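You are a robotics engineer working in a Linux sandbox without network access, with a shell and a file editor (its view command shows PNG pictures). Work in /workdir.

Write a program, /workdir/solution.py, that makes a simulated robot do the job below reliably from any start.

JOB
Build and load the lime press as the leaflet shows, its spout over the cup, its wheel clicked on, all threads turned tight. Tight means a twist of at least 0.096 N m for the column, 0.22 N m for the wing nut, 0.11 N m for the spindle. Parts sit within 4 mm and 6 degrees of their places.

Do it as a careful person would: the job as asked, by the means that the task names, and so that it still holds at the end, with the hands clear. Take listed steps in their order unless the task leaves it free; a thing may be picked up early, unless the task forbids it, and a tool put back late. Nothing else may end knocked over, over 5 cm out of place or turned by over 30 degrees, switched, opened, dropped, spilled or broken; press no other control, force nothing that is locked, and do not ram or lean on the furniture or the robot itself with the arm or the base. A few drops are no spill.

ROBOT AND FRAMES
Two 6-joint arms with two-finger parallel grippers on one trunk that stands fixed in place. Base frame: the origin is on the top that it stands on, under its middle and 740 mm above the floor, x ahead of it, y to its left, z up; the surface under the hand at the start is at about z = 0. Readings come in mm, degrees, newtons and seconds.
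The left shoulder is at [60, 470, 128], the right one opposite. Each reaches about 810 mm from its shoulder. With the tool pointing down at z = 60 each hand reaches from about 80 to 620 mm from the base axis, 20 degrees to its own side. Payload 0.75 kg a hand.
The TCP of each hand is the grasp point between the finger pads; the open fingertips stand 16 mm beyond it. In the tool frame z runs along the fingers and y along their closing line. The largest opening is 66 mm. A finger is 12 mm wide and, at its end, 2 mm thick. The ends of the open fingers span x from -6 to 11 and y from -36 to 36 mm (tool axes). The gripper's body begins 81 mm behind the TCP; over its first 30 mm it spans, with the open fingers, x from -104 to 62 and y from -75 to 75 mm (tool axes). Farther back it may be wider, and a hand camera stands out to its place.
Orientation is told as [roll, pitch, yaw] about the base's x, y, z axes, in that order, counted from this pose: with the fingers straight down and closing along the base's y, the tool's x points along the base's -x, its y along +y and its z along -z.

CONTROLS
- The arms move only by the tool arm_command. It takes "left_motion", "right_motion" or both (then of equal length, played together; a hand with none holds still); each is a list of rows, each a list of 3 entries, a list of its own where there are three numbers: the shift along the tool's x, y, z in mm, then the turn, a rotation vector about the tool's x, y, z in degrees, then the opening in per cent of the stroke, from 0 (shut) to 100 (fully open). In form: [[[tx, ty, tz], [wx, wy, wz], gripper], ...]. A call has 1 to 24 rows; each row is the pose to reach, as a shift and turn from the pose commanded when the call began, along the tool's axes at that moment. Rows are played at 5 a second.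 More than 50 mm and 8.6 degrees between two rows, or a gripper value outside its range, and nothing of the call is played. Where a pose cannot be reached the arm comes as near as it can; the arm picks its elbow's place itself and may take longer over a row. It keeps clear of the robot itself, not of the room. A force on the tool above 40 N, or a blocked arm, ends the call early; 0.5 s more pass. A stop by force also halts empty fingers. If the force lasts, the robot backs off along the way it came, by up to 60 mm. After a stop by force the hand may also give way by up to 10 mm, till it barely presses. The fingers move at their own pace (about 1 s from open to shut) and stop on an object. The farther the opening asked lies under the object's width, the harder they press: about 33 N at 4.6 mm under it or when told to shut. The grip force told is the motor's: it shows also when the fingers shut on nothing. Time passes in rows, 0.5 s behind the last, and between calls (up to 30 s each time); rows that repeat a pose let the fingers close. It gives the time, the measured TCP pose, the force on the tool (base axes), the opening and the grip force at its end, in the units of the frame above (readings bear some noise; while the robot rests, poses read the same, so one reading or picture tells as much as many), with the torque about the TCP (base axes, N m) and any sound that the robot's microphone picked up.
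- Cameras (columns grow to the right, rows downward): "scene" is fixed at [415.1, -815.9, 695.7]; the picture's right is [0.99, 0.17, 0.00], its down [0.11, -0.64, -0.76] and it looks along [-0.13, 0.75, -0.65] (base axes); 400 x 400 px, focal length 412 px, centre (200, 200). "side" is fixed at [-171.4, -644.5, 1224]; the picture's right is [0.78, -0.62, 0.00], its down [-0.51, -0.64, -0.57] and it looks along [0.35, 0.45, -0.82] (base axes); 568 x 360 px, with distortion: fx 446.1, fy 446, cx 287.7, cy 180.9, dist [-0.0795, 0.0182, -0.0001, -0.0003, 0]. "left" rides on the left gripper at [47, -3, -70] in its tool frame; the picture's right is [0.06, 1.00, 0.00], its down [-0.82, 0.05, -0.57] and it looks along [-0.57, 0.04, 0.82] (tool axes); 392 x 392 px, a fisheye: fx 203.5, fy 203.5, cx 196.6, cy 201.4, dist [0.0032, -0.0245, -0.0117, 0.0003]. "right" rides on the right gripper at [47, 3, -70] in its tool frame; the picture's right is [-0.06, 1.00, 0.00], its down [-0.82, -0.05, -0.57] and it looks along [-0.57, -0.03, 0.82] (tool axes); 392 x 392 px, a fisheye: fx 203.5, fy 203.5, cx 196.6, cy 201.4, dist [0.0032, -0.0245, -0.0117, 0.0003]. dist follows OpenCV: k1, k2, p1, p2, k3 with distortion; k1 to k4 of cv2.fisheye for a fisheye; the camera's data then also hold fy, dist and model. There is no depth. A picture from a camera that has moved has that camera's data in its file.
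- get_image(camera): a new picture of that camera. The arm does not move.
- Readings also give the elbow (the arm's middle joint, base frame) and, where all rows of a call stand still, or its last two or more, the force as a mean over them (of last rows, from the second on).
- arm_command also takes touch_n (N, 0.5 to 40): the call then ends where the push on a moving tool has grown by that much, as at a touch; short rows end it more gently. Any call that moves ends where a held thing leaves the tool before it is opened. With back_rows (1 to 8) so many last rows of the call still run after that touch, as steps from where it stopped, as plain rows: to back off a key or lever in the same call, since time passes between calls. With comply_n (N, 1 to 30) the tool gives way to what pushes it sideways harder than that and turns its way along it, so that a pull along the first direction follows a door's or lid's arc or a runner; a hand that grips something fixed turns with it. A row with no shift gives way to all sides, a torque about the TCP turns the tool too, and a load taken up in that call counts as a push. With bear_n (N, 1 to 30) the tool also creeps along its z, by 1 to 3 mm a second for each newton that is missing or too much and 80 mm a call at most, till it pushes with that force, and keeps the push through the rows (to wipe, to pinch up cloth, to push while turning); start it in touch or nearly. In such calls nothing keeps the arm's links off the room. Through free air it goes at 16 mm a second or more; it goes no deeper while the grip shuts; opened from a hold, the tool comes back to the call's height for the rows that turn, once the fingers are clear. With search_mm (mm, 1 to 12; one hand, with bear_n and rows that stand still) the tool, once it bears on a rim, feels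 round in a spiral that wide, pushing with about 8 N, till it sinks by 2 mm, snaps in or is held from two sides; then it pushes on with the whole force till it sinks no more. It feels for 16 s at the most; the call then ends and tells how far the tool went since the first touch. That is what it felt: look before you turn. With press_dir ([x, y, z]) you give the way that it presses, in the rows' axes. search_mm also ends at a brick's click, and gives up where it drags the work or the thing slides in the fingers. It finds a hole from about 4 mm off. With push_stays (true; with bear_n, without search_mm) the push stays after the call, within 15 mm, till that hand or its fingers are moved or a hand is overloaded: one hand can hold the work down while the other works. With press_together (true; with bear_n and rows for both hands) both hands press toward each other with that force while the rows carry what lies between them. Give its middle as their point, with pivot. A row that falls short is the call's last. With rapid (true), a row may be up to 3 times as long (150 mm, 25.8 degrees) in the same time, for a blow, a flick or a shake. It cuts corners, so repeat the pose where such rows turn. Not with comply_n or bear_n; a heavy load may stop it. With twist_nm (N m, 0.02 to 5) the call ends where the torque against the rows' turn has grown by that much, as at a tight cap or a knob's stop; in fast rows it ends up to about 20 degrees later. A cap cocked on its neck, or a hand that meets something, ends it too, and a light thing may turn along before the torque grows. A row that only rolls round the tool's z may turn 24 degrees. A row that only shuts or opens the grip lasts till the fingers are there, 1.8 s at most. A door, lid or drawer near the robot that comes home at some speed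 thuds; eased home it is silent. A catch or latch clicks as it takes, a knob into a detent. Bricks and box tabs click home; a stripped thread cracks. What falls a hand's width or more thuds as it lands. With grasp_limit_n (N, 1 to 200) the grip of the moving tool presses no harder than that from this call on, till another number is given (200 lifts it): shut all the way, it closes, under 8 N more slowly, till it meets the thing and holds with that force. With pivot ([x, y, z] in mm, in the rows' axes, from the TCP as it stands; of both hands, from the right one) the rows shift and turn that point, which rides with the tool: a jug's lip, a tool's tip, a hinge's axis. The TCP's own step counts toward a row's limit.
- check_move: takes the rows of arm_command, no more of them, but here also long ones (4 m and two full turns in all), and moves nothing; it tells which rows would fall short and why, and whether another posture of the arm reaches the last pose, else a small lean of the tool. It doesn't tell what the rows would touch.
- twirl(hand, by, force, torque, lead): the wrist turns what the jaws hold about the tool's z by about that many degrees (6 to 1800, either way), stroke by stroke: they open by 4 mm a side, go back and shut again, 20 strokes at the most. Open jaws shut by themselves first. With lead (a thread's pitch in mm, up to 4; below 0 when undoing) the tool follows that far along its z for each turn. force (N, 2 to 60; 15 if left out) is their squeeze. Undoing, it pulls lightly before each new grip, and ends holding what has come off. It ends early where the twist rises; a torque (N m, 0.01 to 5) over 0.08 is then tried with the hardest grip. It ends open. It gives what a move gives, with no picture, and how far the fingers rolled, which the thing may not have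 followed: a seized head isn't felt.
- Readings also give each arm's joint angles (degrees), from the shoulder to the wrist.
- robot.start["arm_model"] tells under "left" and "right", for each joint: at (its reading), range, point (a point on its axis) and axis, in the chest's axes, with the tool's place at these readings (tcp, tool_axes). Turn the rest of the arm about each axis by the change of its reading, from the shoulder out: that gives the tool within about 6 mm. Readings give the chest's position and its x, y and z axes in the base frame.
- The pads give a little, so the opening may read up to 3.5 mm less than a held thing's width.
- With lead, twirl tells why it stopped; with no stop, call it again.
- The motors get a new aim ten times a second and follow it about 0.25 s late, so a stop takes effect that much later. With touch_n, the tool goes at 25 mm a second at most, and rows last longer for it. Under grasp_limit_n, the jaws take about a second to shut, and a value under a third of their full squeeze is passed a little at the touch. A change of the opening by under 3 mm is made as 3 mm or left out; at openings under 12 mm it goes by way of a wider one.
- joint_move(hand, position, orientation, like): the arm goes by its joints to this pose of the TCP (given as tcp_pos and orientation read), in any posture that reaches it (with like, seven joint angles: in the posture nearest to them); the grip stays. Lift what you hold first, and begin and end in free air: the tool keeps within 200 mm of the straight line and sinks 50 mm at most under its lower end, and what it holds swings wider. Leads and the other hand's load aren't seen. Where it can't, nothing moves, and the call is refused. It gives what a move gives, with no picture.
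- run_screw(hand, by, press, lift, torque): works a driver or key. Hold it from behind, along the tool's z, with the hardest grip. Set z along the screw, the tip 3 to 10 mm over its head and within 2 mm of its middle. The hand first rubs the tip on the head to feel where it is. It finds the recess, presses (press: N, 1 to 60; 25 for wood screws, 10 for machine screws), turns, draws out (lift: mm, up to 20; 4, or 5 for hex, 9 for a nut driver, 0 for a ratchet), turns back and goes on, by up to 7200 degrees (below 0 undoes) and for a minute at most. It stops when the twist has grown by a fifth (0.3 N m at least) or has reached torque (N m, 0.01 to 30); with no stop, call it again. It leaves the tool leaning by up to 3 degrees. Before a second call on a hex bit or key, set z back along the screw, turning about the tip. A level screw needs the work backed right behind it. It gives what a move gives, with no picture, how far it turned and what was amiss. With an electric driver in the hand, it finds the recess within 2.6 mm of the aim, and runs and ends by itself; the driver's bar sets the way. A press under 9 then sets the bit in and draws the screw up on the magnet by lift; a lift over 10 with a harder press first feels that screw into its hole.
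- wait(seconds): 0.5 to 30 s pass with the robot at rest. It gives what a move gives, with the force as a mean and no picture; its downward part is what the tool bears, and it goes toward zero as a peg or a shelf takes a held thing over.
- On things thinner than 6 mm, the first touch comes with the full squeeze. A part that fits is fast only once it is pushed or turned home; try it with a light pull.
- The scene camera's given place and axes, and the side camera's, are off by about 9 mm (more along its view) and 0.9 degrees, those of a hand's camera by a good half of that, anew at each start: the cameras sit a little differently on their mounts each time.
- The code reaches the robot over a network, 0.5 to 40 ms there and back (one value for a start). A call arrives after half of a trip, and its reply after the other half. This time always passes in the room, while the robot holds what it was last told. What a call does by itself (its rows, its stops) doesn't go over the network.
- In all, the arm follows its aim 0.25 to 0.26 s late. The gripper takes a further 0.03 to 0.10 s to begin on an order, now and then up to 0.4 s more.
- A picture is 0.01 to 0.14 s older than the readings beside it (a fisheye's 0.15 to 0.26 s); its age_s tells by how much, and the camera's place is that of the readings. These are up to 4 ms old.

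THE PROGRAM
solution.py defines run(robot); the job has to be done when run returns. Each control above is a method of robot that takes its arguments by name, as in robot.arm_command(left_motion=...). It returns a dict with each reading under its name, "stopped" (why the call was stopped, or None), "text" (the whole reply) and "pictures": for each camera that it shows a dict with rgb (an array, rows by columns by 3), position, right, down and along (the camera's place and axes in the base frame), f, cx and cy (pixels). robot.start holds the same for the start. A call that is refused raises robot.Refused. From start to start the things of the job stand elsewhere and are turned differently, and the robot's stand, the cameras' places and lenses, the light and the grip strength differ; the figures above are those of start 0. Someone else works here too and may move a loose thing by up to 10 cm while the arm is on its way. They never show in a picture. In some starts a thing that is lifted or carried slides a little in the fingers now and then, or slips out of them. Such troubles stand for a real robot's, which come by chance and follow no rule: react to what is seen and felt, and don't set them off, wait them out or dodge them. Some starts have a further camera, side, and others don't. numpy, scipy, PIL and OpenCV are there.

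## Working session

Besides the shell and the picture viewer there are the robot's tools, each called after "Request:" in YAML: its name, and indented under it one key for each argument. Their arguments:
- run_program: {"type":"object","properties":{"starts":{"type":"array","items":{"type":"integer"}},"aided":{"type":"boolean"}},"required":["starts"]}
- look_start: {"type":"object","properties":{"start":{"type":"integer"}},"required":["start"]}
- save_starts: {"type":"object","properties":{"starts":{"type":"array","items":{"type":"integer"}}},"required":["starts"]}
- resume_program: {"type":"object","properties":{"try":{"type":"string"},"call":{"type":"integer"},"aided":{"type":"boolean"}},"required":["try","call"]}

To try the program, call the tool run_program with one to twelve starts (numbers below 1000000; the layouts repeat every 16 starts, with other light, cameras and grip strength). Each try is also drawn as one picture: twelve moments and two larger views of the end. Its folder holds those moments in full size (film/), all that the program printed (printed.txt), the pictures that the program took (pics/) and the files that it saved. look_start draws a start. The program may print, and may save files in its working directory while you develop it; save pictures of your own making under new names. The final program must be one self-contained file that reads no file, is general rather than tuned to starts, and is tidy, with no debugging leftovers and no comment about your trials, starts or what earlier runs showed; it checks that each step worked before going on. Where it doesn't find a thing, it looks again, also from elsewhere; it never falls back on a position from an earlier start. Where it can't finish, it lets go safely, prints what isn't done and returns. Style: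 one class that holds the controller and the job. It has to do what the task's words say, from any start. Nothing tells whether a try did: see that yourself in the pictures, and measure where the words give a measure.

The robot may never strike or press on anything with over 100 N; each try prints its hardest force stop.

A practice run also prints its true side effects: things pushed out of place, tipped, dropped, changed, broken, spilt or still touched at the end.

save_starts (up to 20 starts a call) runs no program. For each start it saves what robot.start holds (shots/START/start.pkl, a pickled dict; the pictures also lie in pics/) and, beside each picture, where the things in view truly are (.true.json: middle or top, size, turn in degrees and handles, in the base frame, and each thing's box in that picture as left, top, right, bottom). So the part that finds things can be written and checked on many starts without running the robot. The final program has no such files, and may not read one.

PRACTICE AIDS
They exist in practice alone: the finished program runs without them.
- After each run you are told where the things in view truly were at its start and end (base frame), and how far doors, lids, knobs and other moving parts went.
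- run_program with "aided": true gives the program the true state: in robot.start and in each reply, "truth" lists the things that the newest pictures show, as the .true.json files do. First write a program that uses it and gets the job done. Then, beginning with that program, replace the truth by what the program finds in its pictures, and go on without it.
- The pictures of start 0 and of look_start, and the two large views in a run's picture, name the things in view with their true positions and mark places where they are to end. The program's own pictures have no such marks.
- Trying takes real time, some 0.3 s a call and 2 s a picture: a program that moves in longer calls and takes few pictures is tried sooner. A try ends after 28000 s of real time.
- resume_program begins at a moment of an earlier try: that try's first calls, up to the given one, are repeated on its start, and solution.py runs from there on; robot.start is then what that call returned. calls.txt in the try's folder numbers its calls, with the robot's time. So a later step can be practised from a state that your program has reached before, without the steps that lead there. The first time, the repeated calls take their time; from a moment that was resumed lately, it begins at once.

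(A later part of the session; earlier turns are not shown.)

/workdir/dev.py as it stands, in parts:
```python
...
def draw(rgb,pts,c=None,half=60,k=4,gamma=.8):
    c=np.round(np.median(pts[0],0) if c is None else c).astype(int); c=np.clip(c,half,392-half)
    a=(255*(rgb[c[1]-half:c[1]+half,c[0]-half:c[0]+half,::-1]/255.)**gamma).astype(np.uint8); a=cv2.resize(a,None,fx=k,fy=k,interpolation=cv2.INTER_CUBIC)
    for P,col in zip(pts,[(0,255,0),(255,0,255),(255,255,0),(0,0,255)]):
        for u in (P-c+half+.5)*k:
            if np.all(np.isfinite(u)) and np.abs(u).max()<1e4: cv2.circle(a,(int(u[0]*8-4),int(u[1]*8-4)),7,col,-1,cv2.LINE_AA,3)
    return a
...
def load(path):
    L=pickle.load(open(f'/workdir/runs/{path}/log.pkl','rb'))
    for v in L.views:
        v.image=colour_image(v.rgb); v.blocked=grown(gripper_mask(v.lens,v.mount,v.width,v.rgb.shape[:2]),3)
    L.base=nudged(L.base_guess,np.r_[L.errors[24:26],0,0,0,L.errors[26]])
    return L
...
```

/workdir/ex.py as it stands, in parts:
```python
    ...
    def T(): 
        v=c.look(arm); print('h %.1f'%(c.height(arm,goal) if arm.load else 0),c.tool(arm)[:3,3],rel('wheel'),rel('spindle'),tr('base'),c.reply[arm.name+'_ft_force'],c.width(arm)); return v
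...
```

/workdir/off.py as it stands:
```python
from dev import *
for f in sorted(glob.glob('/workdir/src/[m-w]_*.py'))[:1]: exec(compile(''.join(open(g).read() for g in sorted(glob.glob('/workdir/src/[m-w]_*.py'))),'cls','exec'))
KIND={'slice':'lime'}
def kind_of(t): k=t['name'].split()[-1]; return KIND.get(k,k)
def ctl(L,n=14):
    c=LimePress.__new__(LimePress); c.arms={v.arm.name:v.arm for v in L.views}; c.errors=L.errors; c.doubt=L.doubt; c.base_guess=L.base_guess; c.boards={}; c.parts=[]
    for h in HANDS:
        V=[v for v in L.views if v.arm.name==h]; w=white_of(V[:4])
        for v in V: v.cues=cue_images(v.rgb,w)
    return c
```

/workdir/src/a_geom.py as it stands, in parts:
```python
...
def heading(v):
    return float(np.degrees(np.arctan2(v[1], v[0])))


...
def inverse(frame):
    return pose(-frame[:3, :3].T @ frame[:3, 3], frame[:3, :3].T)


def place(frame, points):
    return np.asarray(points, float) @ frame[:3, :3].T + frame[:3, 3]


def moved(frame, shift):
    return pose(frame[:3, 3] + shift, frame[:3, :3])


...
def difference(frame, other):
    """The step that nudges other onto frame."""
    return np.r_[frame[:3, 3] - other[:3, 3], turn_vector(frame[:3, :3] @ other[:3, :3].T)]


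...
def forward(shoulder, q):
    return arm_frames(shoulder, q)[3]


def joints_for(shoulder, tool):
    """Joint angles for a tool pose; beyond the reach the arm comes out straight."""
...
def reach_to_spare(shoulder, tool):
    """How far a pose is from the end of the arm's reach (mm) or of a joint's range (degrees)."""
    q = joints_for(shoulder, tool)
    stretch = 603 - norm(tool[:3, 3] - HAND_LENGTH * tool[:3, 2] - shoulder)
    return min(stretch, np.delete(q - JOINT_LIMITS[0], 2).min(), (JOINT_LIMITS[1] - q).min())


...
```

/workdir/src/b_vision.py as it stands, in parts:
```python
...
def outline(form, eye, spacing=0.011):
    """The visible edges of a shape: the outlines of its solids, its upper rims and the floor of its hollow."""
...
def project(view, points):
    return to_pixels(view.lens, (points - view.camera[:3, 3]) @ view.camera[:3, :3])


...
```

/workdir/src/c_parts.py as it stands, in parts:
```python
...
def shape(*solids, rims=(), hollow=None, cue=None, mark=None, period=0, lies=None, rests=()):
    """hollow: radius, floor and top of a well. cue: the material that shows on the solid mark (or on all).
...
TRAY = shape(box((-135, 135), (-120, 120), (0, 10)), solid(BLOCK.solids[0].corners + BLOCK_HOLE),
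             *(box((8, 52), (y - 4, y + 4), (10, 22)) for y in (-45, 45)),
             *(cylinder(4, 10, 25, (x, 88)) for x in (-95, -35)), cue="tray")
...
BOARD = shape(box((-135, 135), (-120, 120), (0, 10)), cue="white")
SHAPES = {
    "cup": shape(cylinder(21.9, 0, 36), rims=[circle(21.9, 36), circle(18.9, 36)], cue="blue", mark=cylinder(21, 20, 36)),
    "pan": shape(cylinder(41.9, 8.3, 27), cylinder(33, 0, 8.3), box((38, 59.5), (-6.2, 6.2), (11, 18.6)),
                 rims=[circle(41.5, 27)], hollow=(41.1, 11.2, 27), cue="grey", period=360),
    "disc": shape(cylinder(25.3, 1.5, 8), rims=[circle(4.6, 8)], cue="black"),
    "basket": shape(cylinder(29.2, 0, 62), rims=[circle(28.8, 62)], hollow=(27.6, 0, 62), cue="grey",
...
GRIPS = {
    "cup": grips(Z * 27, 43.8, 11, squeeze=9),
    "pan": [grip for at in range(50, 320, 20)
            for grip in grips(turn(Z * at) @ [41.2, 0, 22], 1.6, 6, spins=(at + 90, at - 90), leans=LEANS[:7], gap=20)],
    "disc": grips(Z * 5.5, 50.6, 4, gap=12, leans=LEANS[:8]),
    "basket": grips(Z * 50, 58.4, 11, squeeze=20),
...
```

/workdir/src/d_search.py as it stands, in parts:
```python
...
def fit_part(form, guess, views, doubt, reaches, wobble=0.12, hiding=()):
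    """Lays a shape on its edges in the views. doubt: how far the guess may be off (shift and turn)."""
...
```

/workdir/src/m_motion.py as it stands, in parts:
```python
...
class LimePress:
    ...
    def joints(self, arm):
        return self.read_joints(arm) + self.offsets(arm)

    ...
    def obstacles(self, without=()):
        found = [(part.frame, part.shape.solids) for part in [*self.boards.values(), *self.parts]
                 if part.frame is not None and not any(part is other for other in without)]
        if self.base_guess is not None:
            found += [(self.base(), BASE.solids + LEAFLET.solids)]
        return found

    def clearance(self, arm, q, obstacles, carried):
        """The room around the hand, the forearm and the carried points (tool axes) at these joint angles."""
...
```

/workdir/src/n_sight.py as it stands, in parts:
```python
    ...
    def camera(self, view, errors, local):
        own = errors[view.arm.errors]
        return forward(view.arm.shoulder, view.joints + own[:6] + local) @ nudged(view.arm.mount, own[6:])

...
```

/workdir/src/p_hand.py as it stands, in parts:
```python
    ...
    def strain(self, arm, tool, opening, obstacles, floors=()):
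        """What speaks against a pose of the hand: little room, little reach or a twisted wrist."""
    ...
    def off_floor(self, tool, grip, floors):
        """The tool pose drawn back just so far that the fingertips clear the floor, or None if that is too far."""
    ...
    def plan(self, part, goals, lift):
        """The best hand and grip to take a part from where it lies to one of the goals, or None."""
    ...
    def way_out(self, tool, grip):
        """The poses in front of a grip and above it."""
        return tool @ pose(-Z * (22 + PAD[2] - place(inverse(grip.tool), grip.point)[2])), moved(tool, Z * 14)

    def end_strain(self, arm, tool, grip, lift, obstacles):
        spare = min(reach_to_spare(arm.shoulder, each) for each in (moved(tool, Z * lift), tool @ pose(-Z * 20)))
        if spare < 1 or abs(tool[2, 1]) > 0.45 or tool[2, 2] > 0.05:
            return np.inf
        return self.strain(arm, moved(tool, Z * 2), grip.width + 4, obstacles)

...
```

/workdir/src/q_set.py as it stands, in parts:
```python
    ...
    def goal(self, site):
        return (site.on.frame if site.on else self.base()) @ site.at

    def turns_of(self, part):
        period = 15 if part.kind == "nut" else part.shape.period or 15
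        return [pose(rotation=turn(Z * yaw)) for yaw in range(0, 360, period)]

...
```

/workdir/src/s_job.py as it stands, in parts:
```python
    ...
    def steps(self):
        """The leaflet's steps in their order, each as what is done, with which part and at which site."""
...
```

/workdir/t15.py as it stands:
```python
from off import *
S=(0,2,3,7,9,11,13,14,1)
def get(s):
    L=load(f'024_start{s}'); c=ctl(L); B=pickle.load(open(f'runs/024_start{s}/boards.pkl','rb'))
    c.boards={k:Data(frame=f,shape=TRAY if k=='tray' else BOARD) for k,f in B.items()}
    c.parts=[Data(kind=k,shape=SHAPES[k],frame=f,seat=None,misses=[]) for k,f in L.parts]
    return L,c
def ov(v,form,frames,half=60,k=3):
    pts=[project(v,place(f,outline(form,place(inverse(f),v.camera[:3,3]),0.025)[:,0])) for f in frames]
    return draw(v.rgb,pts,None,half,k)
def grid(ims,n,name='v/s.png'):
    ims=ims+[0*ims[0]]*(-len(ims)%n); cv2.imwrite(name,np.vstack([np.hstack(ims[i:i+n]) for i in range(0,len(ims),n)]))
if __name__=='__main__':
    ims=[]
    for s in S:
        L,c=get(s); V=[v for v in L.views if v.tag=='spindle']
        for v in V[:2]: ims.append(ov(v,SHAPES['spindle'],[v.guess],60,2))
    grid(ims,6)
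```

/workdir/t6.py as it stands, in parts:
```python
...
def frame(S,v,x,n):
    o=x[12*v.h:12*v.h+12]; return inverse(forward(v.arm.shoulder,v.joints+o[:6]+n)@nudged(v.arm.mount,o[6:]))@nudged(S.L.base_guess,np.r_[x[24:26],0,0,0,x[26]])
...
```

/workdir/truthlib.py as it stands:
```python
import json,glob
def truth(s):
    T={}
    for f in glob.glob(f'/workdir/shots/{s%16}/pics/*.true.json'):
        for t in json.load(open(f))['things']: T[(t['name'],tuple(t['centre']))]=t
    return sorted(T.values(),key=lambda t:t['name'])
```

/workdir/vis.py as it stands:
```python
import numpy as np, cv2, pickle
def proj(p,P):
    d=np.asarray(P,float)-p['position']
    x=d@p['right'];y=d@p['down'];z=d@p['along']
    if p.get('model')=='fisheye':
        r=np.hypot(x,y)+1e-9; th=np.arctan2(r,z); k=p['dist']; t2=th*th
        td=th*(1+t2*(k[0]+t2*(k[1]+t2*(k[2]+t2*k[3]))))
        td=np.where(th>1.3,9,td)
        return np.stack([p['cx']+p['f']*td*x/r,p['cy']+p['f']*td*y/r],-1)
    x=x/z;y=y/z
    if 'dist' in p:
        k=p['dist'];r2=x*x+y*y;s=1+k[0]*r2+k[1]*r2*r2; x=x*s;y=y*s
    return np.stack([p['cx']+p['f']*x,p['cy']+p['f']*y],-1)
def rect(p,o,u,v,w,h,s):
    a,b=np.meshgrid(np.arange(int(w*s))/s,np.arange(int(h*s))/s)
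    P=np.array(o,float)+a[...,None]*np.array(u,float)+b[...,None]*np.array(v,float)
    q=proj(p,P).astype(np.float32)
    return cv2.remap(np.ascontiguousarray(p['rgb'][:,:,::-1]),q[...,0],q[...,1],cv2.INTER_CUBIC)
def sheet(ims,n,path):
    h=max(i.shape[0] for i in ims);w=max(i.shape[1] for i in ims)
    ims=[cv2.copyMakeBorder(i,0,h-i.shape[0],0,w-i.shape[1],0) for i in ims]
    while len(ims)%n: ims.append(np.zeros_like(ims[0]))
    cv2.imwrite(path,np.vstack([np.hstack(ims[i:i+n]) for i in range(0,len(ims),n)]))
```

```bash
cd /workdir && for s in 1 3 4 10 14; do echo "--- $s"; grep -v '^  \(stroke\|measure\|last look\|grasp\|hold\|sight\|down\|wind\|plan\|base True\)\|^== ' runs/029_start$s/printed.txt | cut -c1-150 | sed '/TRUE plunger/q' | grep -v 'poke \[0. 0.\]'; done; cat show.py
```

```text
--- 1
  inspect cup 0.65 0.67 [-1.2 -0.7  1.5 -0.  -0.   1.4] [-46.3  -0.7  19.5]
TRUE cup ([-47.0, -1.0, 36.0], -45.0, 0) [([356.0, -30.0, 30.0], -90.0, 0)]
  inspect pan 0.63 0.60 [ 1.1  1.4 -0.2 -0.  -0.5 -3.4] [24.   1.4 51.8]
TRUE pan ([13.0, 2.0, 66.0], -93.0, 0) [([356.0, -30.0, 30.0], -90.0, 0)]
  poke [1.1 0.6] at [ 1.9 -1.3 11.5] reached 6.2 of entry 8.0 [-1.0, -1.2, 10.9]
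  poke [0.  1.3] at [ 0.3  1.5 11.3] reached 2.5 of entry 8.0 [1.5, -1.5, 1.2]
  inspect disc 0.75 0.78 [ 0.2  1.   1.3 -0.1 -0.1  0. ] [24.1  0.9 64.2]
TRUE disc ([23.0, 1.0, 67.0], -70.0, 0) [([356.0, -30.0, 30.0], -90.0, 0)]
  inspect basket 0.53 0.55 [ 0.5  1.  -0.8  0.1  0.4  2.7] [24.8  2.2 62.2]
TRUE basket ([23.0, 3.0, 94.0], -116.0, 0) [([356.0, -30.0, 30.0], -90.0, 0)]
  inspect lime 0.44 0.47 [-2.4  3.3 -0.3 -0.   0.   0.5] [21.8  3.2 70.6]
TRUE lime ([20.0, 3.0, 77.0], 127.0, 0) [([356.0, -30.0, 30.0], -90.0, 0)]
  inspect lime 0.54 0.60 [-1.1 -0.2  1.1  0.   0.   0.2] [23.1 -0.3 84. ]
TRUE lime ([22.0, -1.0, 89.0], 38.0, 0) [([356.0, -30.0, 30.0], -90.0, 0)]
  inspect plunger 0.58 0.67 [ 1.1 -1.7  1.1 -0.1 -0.6 -0.9] [25.7 -2.  96. ]
TRUE plunger ([25.0, -2.0, 123.0], -104.0, 0) [([356.0, -30.0, 30.0], -90.0, 0)]
--- 3
  inspect cup 0.65 0.64 [-0.9 -0.3  1.7 -0.   0.2 -0.8] [-46.   -0.3  19.7]
TRUE cup ([-46.0, 0.0, 36.0], 82.0, 0) [([356.0, 20.0, 30.0], -90.0, 0)]
  inspect pan 0.50 0.51 [ 1.2  0.   0.3 -0.8 -0.7 -0.2] [24.1  0.  52.3]
TRUE pan ([14.0, 0.0, 66.0], -91.0, 0) [([356.0, 20.0, 30.0], -90.0, 0)]
  inspect disc 0.75 0.75 [ 0.2  0.2  0.6  0.  -0.  -1.1] [24.4  0.5 63.8]
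TRUE disc ([23.0, 0.0, 67.0], -120.0, 0) [([356.0, 20.0, 30.0], -90.0, 0)]
  inspect basket 0.51 0.46 [-0.1  3.1 -1.4 -0.2 -0.5 -1.2] [23.9  3.4 61.7]
TRUE basket ([22.0, 3.0, 94.0], -119.0, 0) [([356.0, 20.0, 30.0], -90.0, 0)]
  inspect lime 0.49 0.52 [-1.5 -1.8  0.3 -0.   0.   0.2] [21.6  0.4 71.4]
TRUE lime ([22.0, 0.0, 77.0], 126.0, 0) [([356.0, 20.0, 30.0], -90.0, 0)]
  inspect lime 0.45 0.39 [-2.1  1.8  1.2  0.  -0.   1. ] [20.9  2.5 84.3]
TRUE lime ([21.0, 2.0, 89.0], -103.0, 0) [([356.0, 20.0, 30.0], -90.0, 0)]
  inspect plunger 0.49 0.53 [ 1.4 -2.   0.8 -0.2 -0.2  0.4] [24.1 -1.7 95.9]
TRUE plunger ([23.0, -2.0, 123.0], -108.0, 0) [([356.0, 20.0, 30.0], -90.0, 0)]
--- 4
  inspect cup 0.76 0.75 [-1.2 -0.7  1.4  0.1  0.2  0.9] [-46.3  -0.7  19.4]
TRUE cup ([-45.0, 0.0, 36.0], -50.0, 0) [([355.0, 70.0, 30.0], -90.0, 0)]
  inspect pan 0.63 0.63 [ 0.2 -1.6  0.4 -0.5 -0.4 -0.9] [23.1 -1.6 52.4]
TRUE pan ([15.0, 0.0, 66.0], -89.0, 0) [([355.0, 70.0, 30.0], -90.0, 0)]
  inspect disc 0.86 0.85 [-0.3 -0.8  1.  -0.1  0.1  0.7] [23.5 -0.8 64.3]
TRUE disc ([25.0, 0.0, 67.0], -119.0, 0) [([355.0, 70.0, 30.0], -90.0, 0)]
  inspect basket 0.48 0.52 [ 0.6  0.2 -1.3  0.1  0.1 -1.8] [24.2 -0.4 62. ]
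TRUE basket ([24.0, -1.0, 94.0], -40.0, 0) [([355.0, 70.0, 30.0], -90.0, 0)]
  inspect lime 0.48 0.48 [-1.1  2.1  1.1  0.   0.  -1.5] [23.8 -0.  72.3]
TRUE lime ([25.0, -3.0, 77.0], 127.0, 0) [([355.0, 70.0, 30.0], -90.0, 0)]
  inspect lime 0.43 0.52 [-2.   2.4  2.1 -4.5  2.6 -1.4] [21.8 -0.4 85.3]
the lime does not sit in its place.
the lime is not in the fingers.
the lime is not in the fingers.
the lime is not in the fingers.
the left arm finds no free way.
the lime is not in the fingers.
--- 10
  inspect cup 0.64 0.67 [-1.7  0.7  1.2 -0.1  0.3  1.4] [-46.8   0.7  19.2]
TRUE cup ([-47.0, 0.0, 36.0], 23.0, 0) [([356.0, -80.0, 30.0], -90.0, 0)]
  inspect pan 0.72 0.70 [-0.1 -0.1  0.4 -0.3 -0.4 -7.1] [22.8 -0.1 52.4]
the pan does not sit in its place.
  inspect pan 0.62 0.61 [ 1.1 -0.8  0.5  0.4 -0.7  1.1] [24.1 -0.8 52.5]
TRUE pan ([14.0, 0.0, 66.0], -89.0, 0) [([356.0, -80.0, 30.0], -90.0, 0)]
  poke [1.1 0.6] at [ 1.3  0.6 10.8] reached 7.1 of entry 8.0 [0.9, -3.4, 4.2]
  poke [0.  1.3] at [-0.8  0.7 16.7] reached 5.7 of entry 8.0 [2.3, -4.1, 2.5]
  poke [-1.1  0.6] at [-1.4  0.7 12.2] reached 2.2 of entry 8.0 [3.5, -5.7, 1.1]
  inspect disc 0.65 0.58 [-1.6  2.7  1.2 -0.2 -0.1 -1.6] [22.8  1.2 64.6]
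TRUE disc ([22.0, 1.0, 67.0], -137.0, 0) [([356.0, -80.0, 30.0], -90.0, 0)]
  inspect basket 0.64 0.67 [ 1.  -0.9  0.4  1.   1.  -1.2] [24.   0.  63.7]
TRUE basket ([23.0, 1.0, 94.0], -19.0, 0) [([356.0, -80.0, 30.0], -90.0, 0)]
  inspect lime 0.53 0.53 [-1.7  1.2  0.6 -0.  -0.  -0.3] [21.  -0.3 71.9]
TRUE lime ([22.0, -1.0, 77.0], 179.0, 0) [([356.0, -80.0, 30.0], -90.0, 0)]
  inspect lime 0.54 0.54 [-1.7 -3.4  0.5 -0.  -0.  -0.1] [21.5 -2.8 83.9]
TRUE lime ([21.0, -3.0, 89.0], 113.0, 0) [([356.0, -80.0, 30.0], -90.0, 0)]
--- 14
  inspect cup 0.66 0.68 [-1.8 -0.4  1.3 -0.5  0.1  0.1] [-46.9  -0.4  19.3]
TRUE cup ([-47.0, 0.0, 36.0], -19.0, 0) [([356.0, -80.0, 30.0], -90.0, 0)]
  inspect pan 0.70 0.70 [ 0.9 -0.8  0.6 -0.3 -0.5 -0.2] [23.8 -0.8 52.6]
TRUE pan ([14.0, -1.0, 66.0], -90.0, 0) [([356.0, -80.0, 30.0], -90.0, 0)]
  poke [1.1 0.6] at [ 2.2 -2.2  7.7] reached 5.8 of entry 8.0 [1.3, -2.5, 7.6]
  poke [0.  1.3] at [ 0.1 -0.1 19.3] reached 2.2 of entry 8.0 [3.1, -6.1, 3.4]
  inspect disc 0.65 0.67 [-1.   3.3  1.4 -0.3 -0.1 -0.9] [23.   1.2 64.6]
TRUE disc ([22.0, 1.0, 67.0], 5.0, 0) [([356.0, -80.0, 30.0], -90.0, 0)]
  inspect basket 0.57 0.61 [ 0.5  0.1 -0.2  1.2  0.9 -1.6] [23.5  0.9 63. ]
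TRUE basket ([22.0, 1.0, 94.0], 63.0, 0) [([356.0, -80.0, 30.0], -90.0, 0)]
  inspect lime 0.46 0.47 [ 2.7 -3.3 -0.1 -0.  -0.   0.1] [25.6 -0.  71.1]
TRUE lime ([26.0, 0.0, 77.0], 68.0, 0) [([356.0, -80.0, 30.0], -90.0, 0)]
  inspect lime 0.46 0.48 [-1.4  0.1  0.1  0.   0.1 -0.1] [20.7  2.4 83.3]
TRUE lime ([22.0, 1.0, 89.0], 110.0, 0) [([356.0, -80.0, 30.0], -90.0, 0)]
from dev import *
def overlay(L,v,kinds=None,half=100,k=2,centre=None,frames=()):
    base=nudged(L.base_guess,np.r_[v.errors[24:26],0,0,0,v.errors[26]]); eye=v.camera[:3,3]
    tool=v.camera@inverse(v.mount); A=[];B=[]
    for kind,f in list(v.parts)+list(frames):
        if f is not None and kind!=v.load and (kinds is None or kind in kinds): A.append(project(v,place(f,outline(SHAPES[kind],place(inverse(f),eye),0.02)[:,0])))
    if v.load: f=tool@v.hold; B.append(project(v,place(f,outline(SHAPES[v.load],place(inverse(f),eye),0.02)[:,0])))
    C=project(v,place(base,base_edges(place(inverse(base),eye))[::2,0]))
    pts=[np.vstack(A or [[[-99,-99]]]),np.vstack(B or [[[-99,-99]]]),C]
    return draw(v.rgb,pts,np.array(centre or (196,170)),half,k)
if __name__=='__main__':
    L=load(sys.argv[1]); a=[x for x in sys.argv[2:] if '=' not in x]; o=dict(x.split('=') for x in sys.argv[2:] if '=' in x)
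    if not a: print(' | '.join('%d %s %s %s n%d'%(i,v.arm.name[0],v.tag,v.load or '',v.n) for i,v in enumerate(L.views) if v.tag not in('survey','view_base'))); sys.exit()
    half=int(o.get('half',100)); k=int(o.get('k',2))
    ims=[overlay(L,L.views[int(i)],o['kinds'].split(',') if 'kinds' in o else None,half,k,eval(o.get('c','None'))) for i in a]
    n=int(o.get('cols',3)); ims+=[0*ims[0]]*(-len(ims)%n if len(ims)>n else 0)
    cv2.imwrite('v/s.png',np.vstack([np.hstack(ims[i:i+n]) for i in range(0,len(ims),n)]))
```

```bash
cd /workdir && python3 - <<'E'
from dev import *
L=load('029_start3')
for i,v in enumerate(L.views):
    if 525<v.n<600: print(i,v.n,v.tag,v.arm.name,v.load,v.joints.round(0),v.errors[24:], forward(v.arm.shoulder,v.joints)[:3,3])
print(L.base_guess[:3,3],heading(L.base_guess[:3,0]))
L=load('029_start1')
print([(i,v.n,v.tag) for i,v in enumerate(L.views) if 650<v.n<720])
E
```

```text
78 535 look_at right None [ 27.   9. 108.  14.  53. -59.] [-20.11  -3.36   0.63] [ 408.1 -247.1   85.5]
79 538 look_at right None [ 43.  12. 104. -17.  58.  77.] [-20.11  -3.36   0.63] [ 395.2 -224.5   84.4]
80 541 grasp right None [ 26.  11. 110.  22.  51. -78.] [-20.11  -3.36   0.63] [ 398.8 -243.2   63.3]
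81 551 sight_site right crossbar [ 54.  40.  34.  10.  89. -35.] [-20.11  -3.36   0.63] [377.7  22.7 214.9]
82 554 view_base right crossbar [60. 11. 67. -1. 86.  1.] [-20.11  -3.36   0.63] [298.6 -71.2 280.6]
83 557 view_base right crossbar [ 47.  23.  49.  11.  98. -49.] [-20.11  -3.36   0.63] [371.3 -87.  282.9]
84 560 view_base right crossbar [ 73.  24.  48. -13.  98.  52.] [-20.11  -3.36   0.63] [252.1 -10.5 280.3]
85 563 sight_site right crossbar [ 56.  20.  69.  11.  75. -35.] [0. 0. 0.] [317.7 -21.7 212.6]
86 575 two_views right None [ 55.  17.  75.  11.  71. -36.] [0. 0. 0.] [315.6 -34.8 202.3]
87 578 look_at right None [ 67.  26.  52. -15.  94.  66.] [0. 0. 0.] [305.  -23.  240.2]
88 584 look_at right None [ 67.  23.  58. -13.  88.  51.] [0. 0. 0.] [298.4 -19.9 230.7]
89 587 look_at right None [ 55.  27.  51.  12.  95. -63.] [0. 0. 0.] [316.6 -29.5 237.7]
90 591 look_at left None [-51.   6. 116.   3.  26.   1.] [0. 0. 0.] [348.6 123.9  90.6]
91 594 look_at left None [-35.  25.  88. -28.  69. 103.] [0. 0. 0.] [387.4 133.7  79.6]
92 597 look_at left None [-59.   6. 122.  28.  23. -40.] [0. 0. 0.] [313.  121.4  63.8]
[291.44 -25.49   0.  ] 0.9240452647209169
[(96, 653, 'look_at'), (97, 656, 'look_at'), (98, 659, 'look_at'), (99, 665, 'grasp'), (100, 680, 'look_at'), (101, 683, 'look_at'), (102, 686, 'look_at'), (103, 689, 'look_at'), (104, 696, 'grasp'), (105, 712, 'look_at'), (106, 715, 'look_at')]
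```

```bash
cd /workdir && python3 show.py 029_start3 81 82 83 kinds=column,crossbar half=190 k=1 c='(196,196)' && cp v/s.png v/s1.png && python3 - <<'E'
from show import *
L=load('029_start1'); import zlib
ims=[]
for i in (97,98,99):
    v=L.views[i]; f=[f for k,f in L.views[99].parts if k=='nut'][0]
    ims.append(draw(v.rgb,[project(v,place(f,outline(SHAPES['nut'],place(inverse(f),v.camera[:3,3]),0.03)[:,0]))],half=63,k=3))
a=np.hstack(ims); b=cv2.imread('v/s1.png'); cv2.imwrite('v/s.png',np.vstack([b[:,:a.shape[1]],a]))
E
```

```text
(no output)
```

View /workdir/v/s.png

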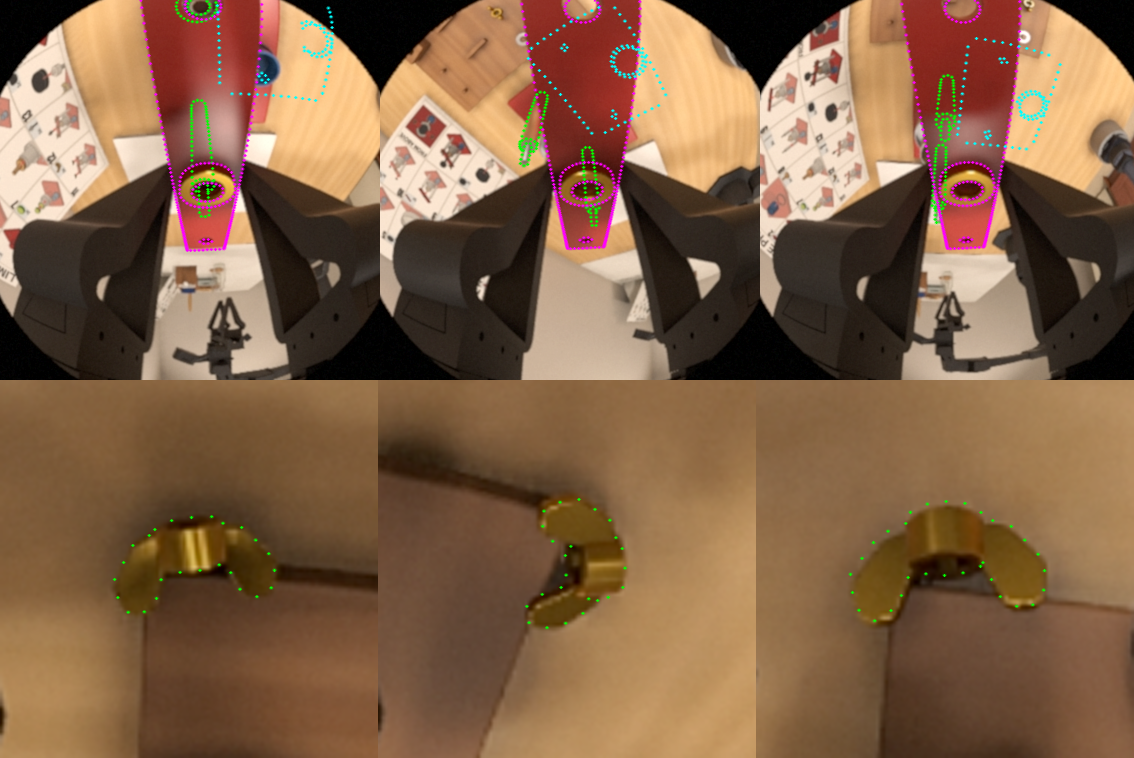

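```bash
cd /workdir && cat > t26.py <<'E'
from off import *
import zlib
def state(run,n):
    d=pickle.loads(zlib.decompress(pickle.load(open(f'runs/{run}/states.pkl','rb'))[n]))
    c=LimePress.__new__(LimePress); vars(c).update(d); c.reply={'left_grip_width':66,'right_grip_width':66}
    for p in c.parts: p.shape=SHAPES[p.kind]
    for k,b in c.boards.items(): b.shape=TRAY if k=='tray' else BOARD
    return c
if __name__=='__main__':
    L=load('029_start1'); c=state('029_start1',653); T=c.boards['tray'].frame; print(T[:3,3],heading(T[:3,0]))
    V=L.views[97:100]; f=[f for k,f in L.views[99].parts if k=='nut'][0]
    r=fit_part(TRAY,T,V,(3,3,0.3,0.1,0.1,1),(10,6,3,2)); print(r.support,r.count,difference(r.frame,T))
    ims=[]
    for v in V:
        o=lambda fr,S:project(v,place(fr,outline(S,place(inverse(fr),v.camera[:3,3]),0.02)[:,0]))
        ims.append(draw(v.rgb,[o(f,SHAPES['nut']),o(T,TRAY),o(r.frame,TRAY)],half=90,k=2))
    cv2.imwrite('v/s.png',np.hstack(ims))
E
python3 t26.py
```

```text
[ 370.98 -281.6    -0.21] 0.1766439848151363
0.8278236389160156 532 [-0.1   0.17  0.43 -0.07  0.13  0.34]
```

View /workdir/v/s.png

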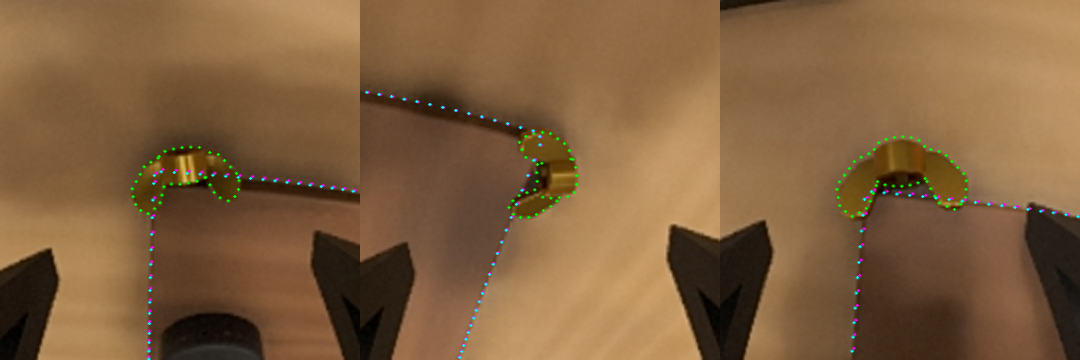

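```bash
cd /workdir && cat > t27.py <<'E'
from t26 import *
exec(open('t24.py').read().split('s=4')[0].split('\n',1)[1])
L=load('029_start1'); c=state('029_start1',653); LimePress.allowed=lambda *a:True
f=[f for k,f in L.views[108].parts if k=='nut'][0]
for fn,p,st in c.steps():
    if p.kind=='nut':
        p.frame=f; goal=moved(c.goal(st),Z*st.release); goals=[goal@x for x in c.turns_of(p)]; print(goal[:3,3])
        pl=c.plan(p,goals,st.entry+12-st.release); print(pl and pl.cost)
        floors,fixtures=c.floors(); obstacles=c.obstacles([p,*c.boards.values()])+fixtures; arm=c.arms['right']
        for g in GRIPS['nut']:
            tool=p.frame@g.tool
            if tool[2,2]>-0.55 or g.width!=39 or not 40<g.lean<95: continue
            print(g.lean,'spare %.0f'%reach_to_spare(arm.shoulder,tool),[round(reach_to_spare(arm.shoulder,x)) for x in c.way_out(tool,g)],c.off_floor(tool,g,floors)[1],'end',min(c.end_strain(arm,x@g.tool,g,st.entry+12-st.release,obstacles) for x in goals),c.strain(arm,tool,g.opening,obstacles,floors),c.clearance(arm,joints_for(arm.shoulder,tool),obstacles+floors,np.zeros((0,3))), joints_for(arm.shoulder,tool).round())
        break
E
python3 t27.py; awk '$1>=712 && $1<=800' runs/029_start1/calls.txt | awk '{print $4}' | uniq -c | head -20
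```

```text
[377.07  43.12 178.38]
None
46 spare 20 [15, 18] inf end 1.8900505476438862 inf -1.3959338217475583 [ -0.  39.  85.  -8. 101.  12.]
48 spare 22 [17, 20] inf end 3.281167636809016 inf 3.441803977698317 [-0. 37. 87. -8. 99. 13.]
56 spare 30 [25, 28] inf end 5.948788109774844 1.0980715906932388 22.734334892990844 [ 1. 32. 93. -9. 91. 13.]
64 spare 39 [34, 37] inf end 7.477577753861919 1.2249569667915243 37.36277443591345 [  2.  27. 100. -11.  82.  14.]
75 spare 47 [46, 48] inf end 8.716823798142308 1.4633395576763348 43.47729437014938 [  3.  19. 108. -14.  70.  16.]
90 spare 35 [40, 37] inf end 10.171529833973713 2.006153403270171 44.18421851101783 [  4.  11. 121. -19.  53.  21.]
      1 get_image
      1 arm_command
      1 wait
      1 get_image
      3 check_move
      1 arm_command
      1 wait
      1 get_image
     14 arm_command
      1 wait
      1 get_image
      1 arm_command
      1 wait
      1 get_image
      3 check_move
      1 arm_command
      1 wait
      1 get_image
     19 arm_command
      1 wait
```

```bash
cd /workdir && cat t19.py | head -40; python3 - <<'E'
from t26 import *
L=load('029_start1')
for i,v in enumerate(L.views):
    if v.tag=='grasp' and v.n>653:
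        f=[f for k,f in v.parts if k=='nut'][0]; print(i,place(f,SHAPES['nut'].middle),f[:3,2],f[:3,0])
E
```

```text
from t15 import *
for s in S:
    L,c=get(s); 
    for p in c.parts: p.fallen=False
    p=[p for p in c.parts if p.kind=='spindle'][0]; V=[c.aligned(v) for v in L.views[:14]]
    T=[t for t in truth(s) if t['name']=='spindle'][0]
    t=time.time(); F=c.spot(p,V); print(s,[round(norm(place(f,p.shape.middle)-T['centre'])) for f in F],'%.1f'%(time.time()-t),end=' ')
    p.frame=F[0]; c.measure(p,[v for v in L.views if v.tag=='spindle'][:2])
    for tag in('nut0','nut1','wheel'):
        V=[v for v in L.views if v.tag==tag]
        if len(V)>1:
            p=[p for p in c.parts if p.kind==tag.rstrip('01')][tag=='nut1']; p.frame=V[0].guess; c.measure(p,V[:2])
            T=[t for t in (V[0].truth['things'] if isinstance(V[0].truth,dict) else V[0].truth) if p.kind in t['name']]
            if T: t=min(T,key=lambda t:norm(t['centre']-p.frame[:3,3])); print('      true',t['centre'],t['tilt'],t['size'] if tag=='wheel' else '')
99 [ 232.26 -391.47   12.53] [0.93 0.21 0.29] [-0.18  0.98 -0.13]
104 [ 214.12 -375.18    8.7 ] [0.95 0.31 0.03] [-0.3   0.91  0.28]
107 [ 387.78 -500.08    8.84] [ 0.99 -0.1  -0.  ] [ 0.1   0.96 -0.26]
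110 [ 387.83 -500.5    10.09] [ 0.99 -0.11 -0.01] [ 0.1   0.94 -0.32]
113 [ 389.21 -500.41    9.41] [ 0.99 -0.11 -0.02] [ 0.1   0.94 -0.33]
116 [ 389.04 -500.3     8.76] [ 0.99 -0.12  0.01] [ 0.11  0.95 -0.29]
119 [ 389.05 -498.81    9.14] [ 1.   -0.09  0.01] [ 0.09  0.94 -0.33]
122 [ 388.67 -501.25    8.62] [ 0.99 -0.12  0.01] [ 0.11  0.94 -0.31]
125 [ 391.08 -499.78    9.42] [ 0.99 -0.14 -0.01] [ 0.13  0.94 -0.33]
128 [ 388.27 -500.98    8.88] [ 0.99 -0.11  0.  ] [ 0.11  0.95 -0.29]
131 [ 389.04 -499.58    8.69] [ 1.   -0.09  0.  ] [ 0.09  0.94 -0.32]
134 [ 389.04 -500.18    8.94] [ 0.99 -0.13  0.01] [ 0.12  0.95 -0.28]
137 [ 387.69 -500.09    9.95] [ 0.99 -0.11 -0.01] [ 0.1   0.94 -0.33]
140 [ 390.11 -499.16    8.17] [ 0.99 -0.12 -0.01] [ 0.1   0.89 -0.43]
143 [ 387.17 -500.23    8.67] [ 0.99 -0.11 -0.02] [ 0.1   0.95 -0.31]
146 [ 388.6  -500.22    9.3 ] [ 0.99 -0.12 -0.  ] [ 0.11  0.94 -0.33]
```

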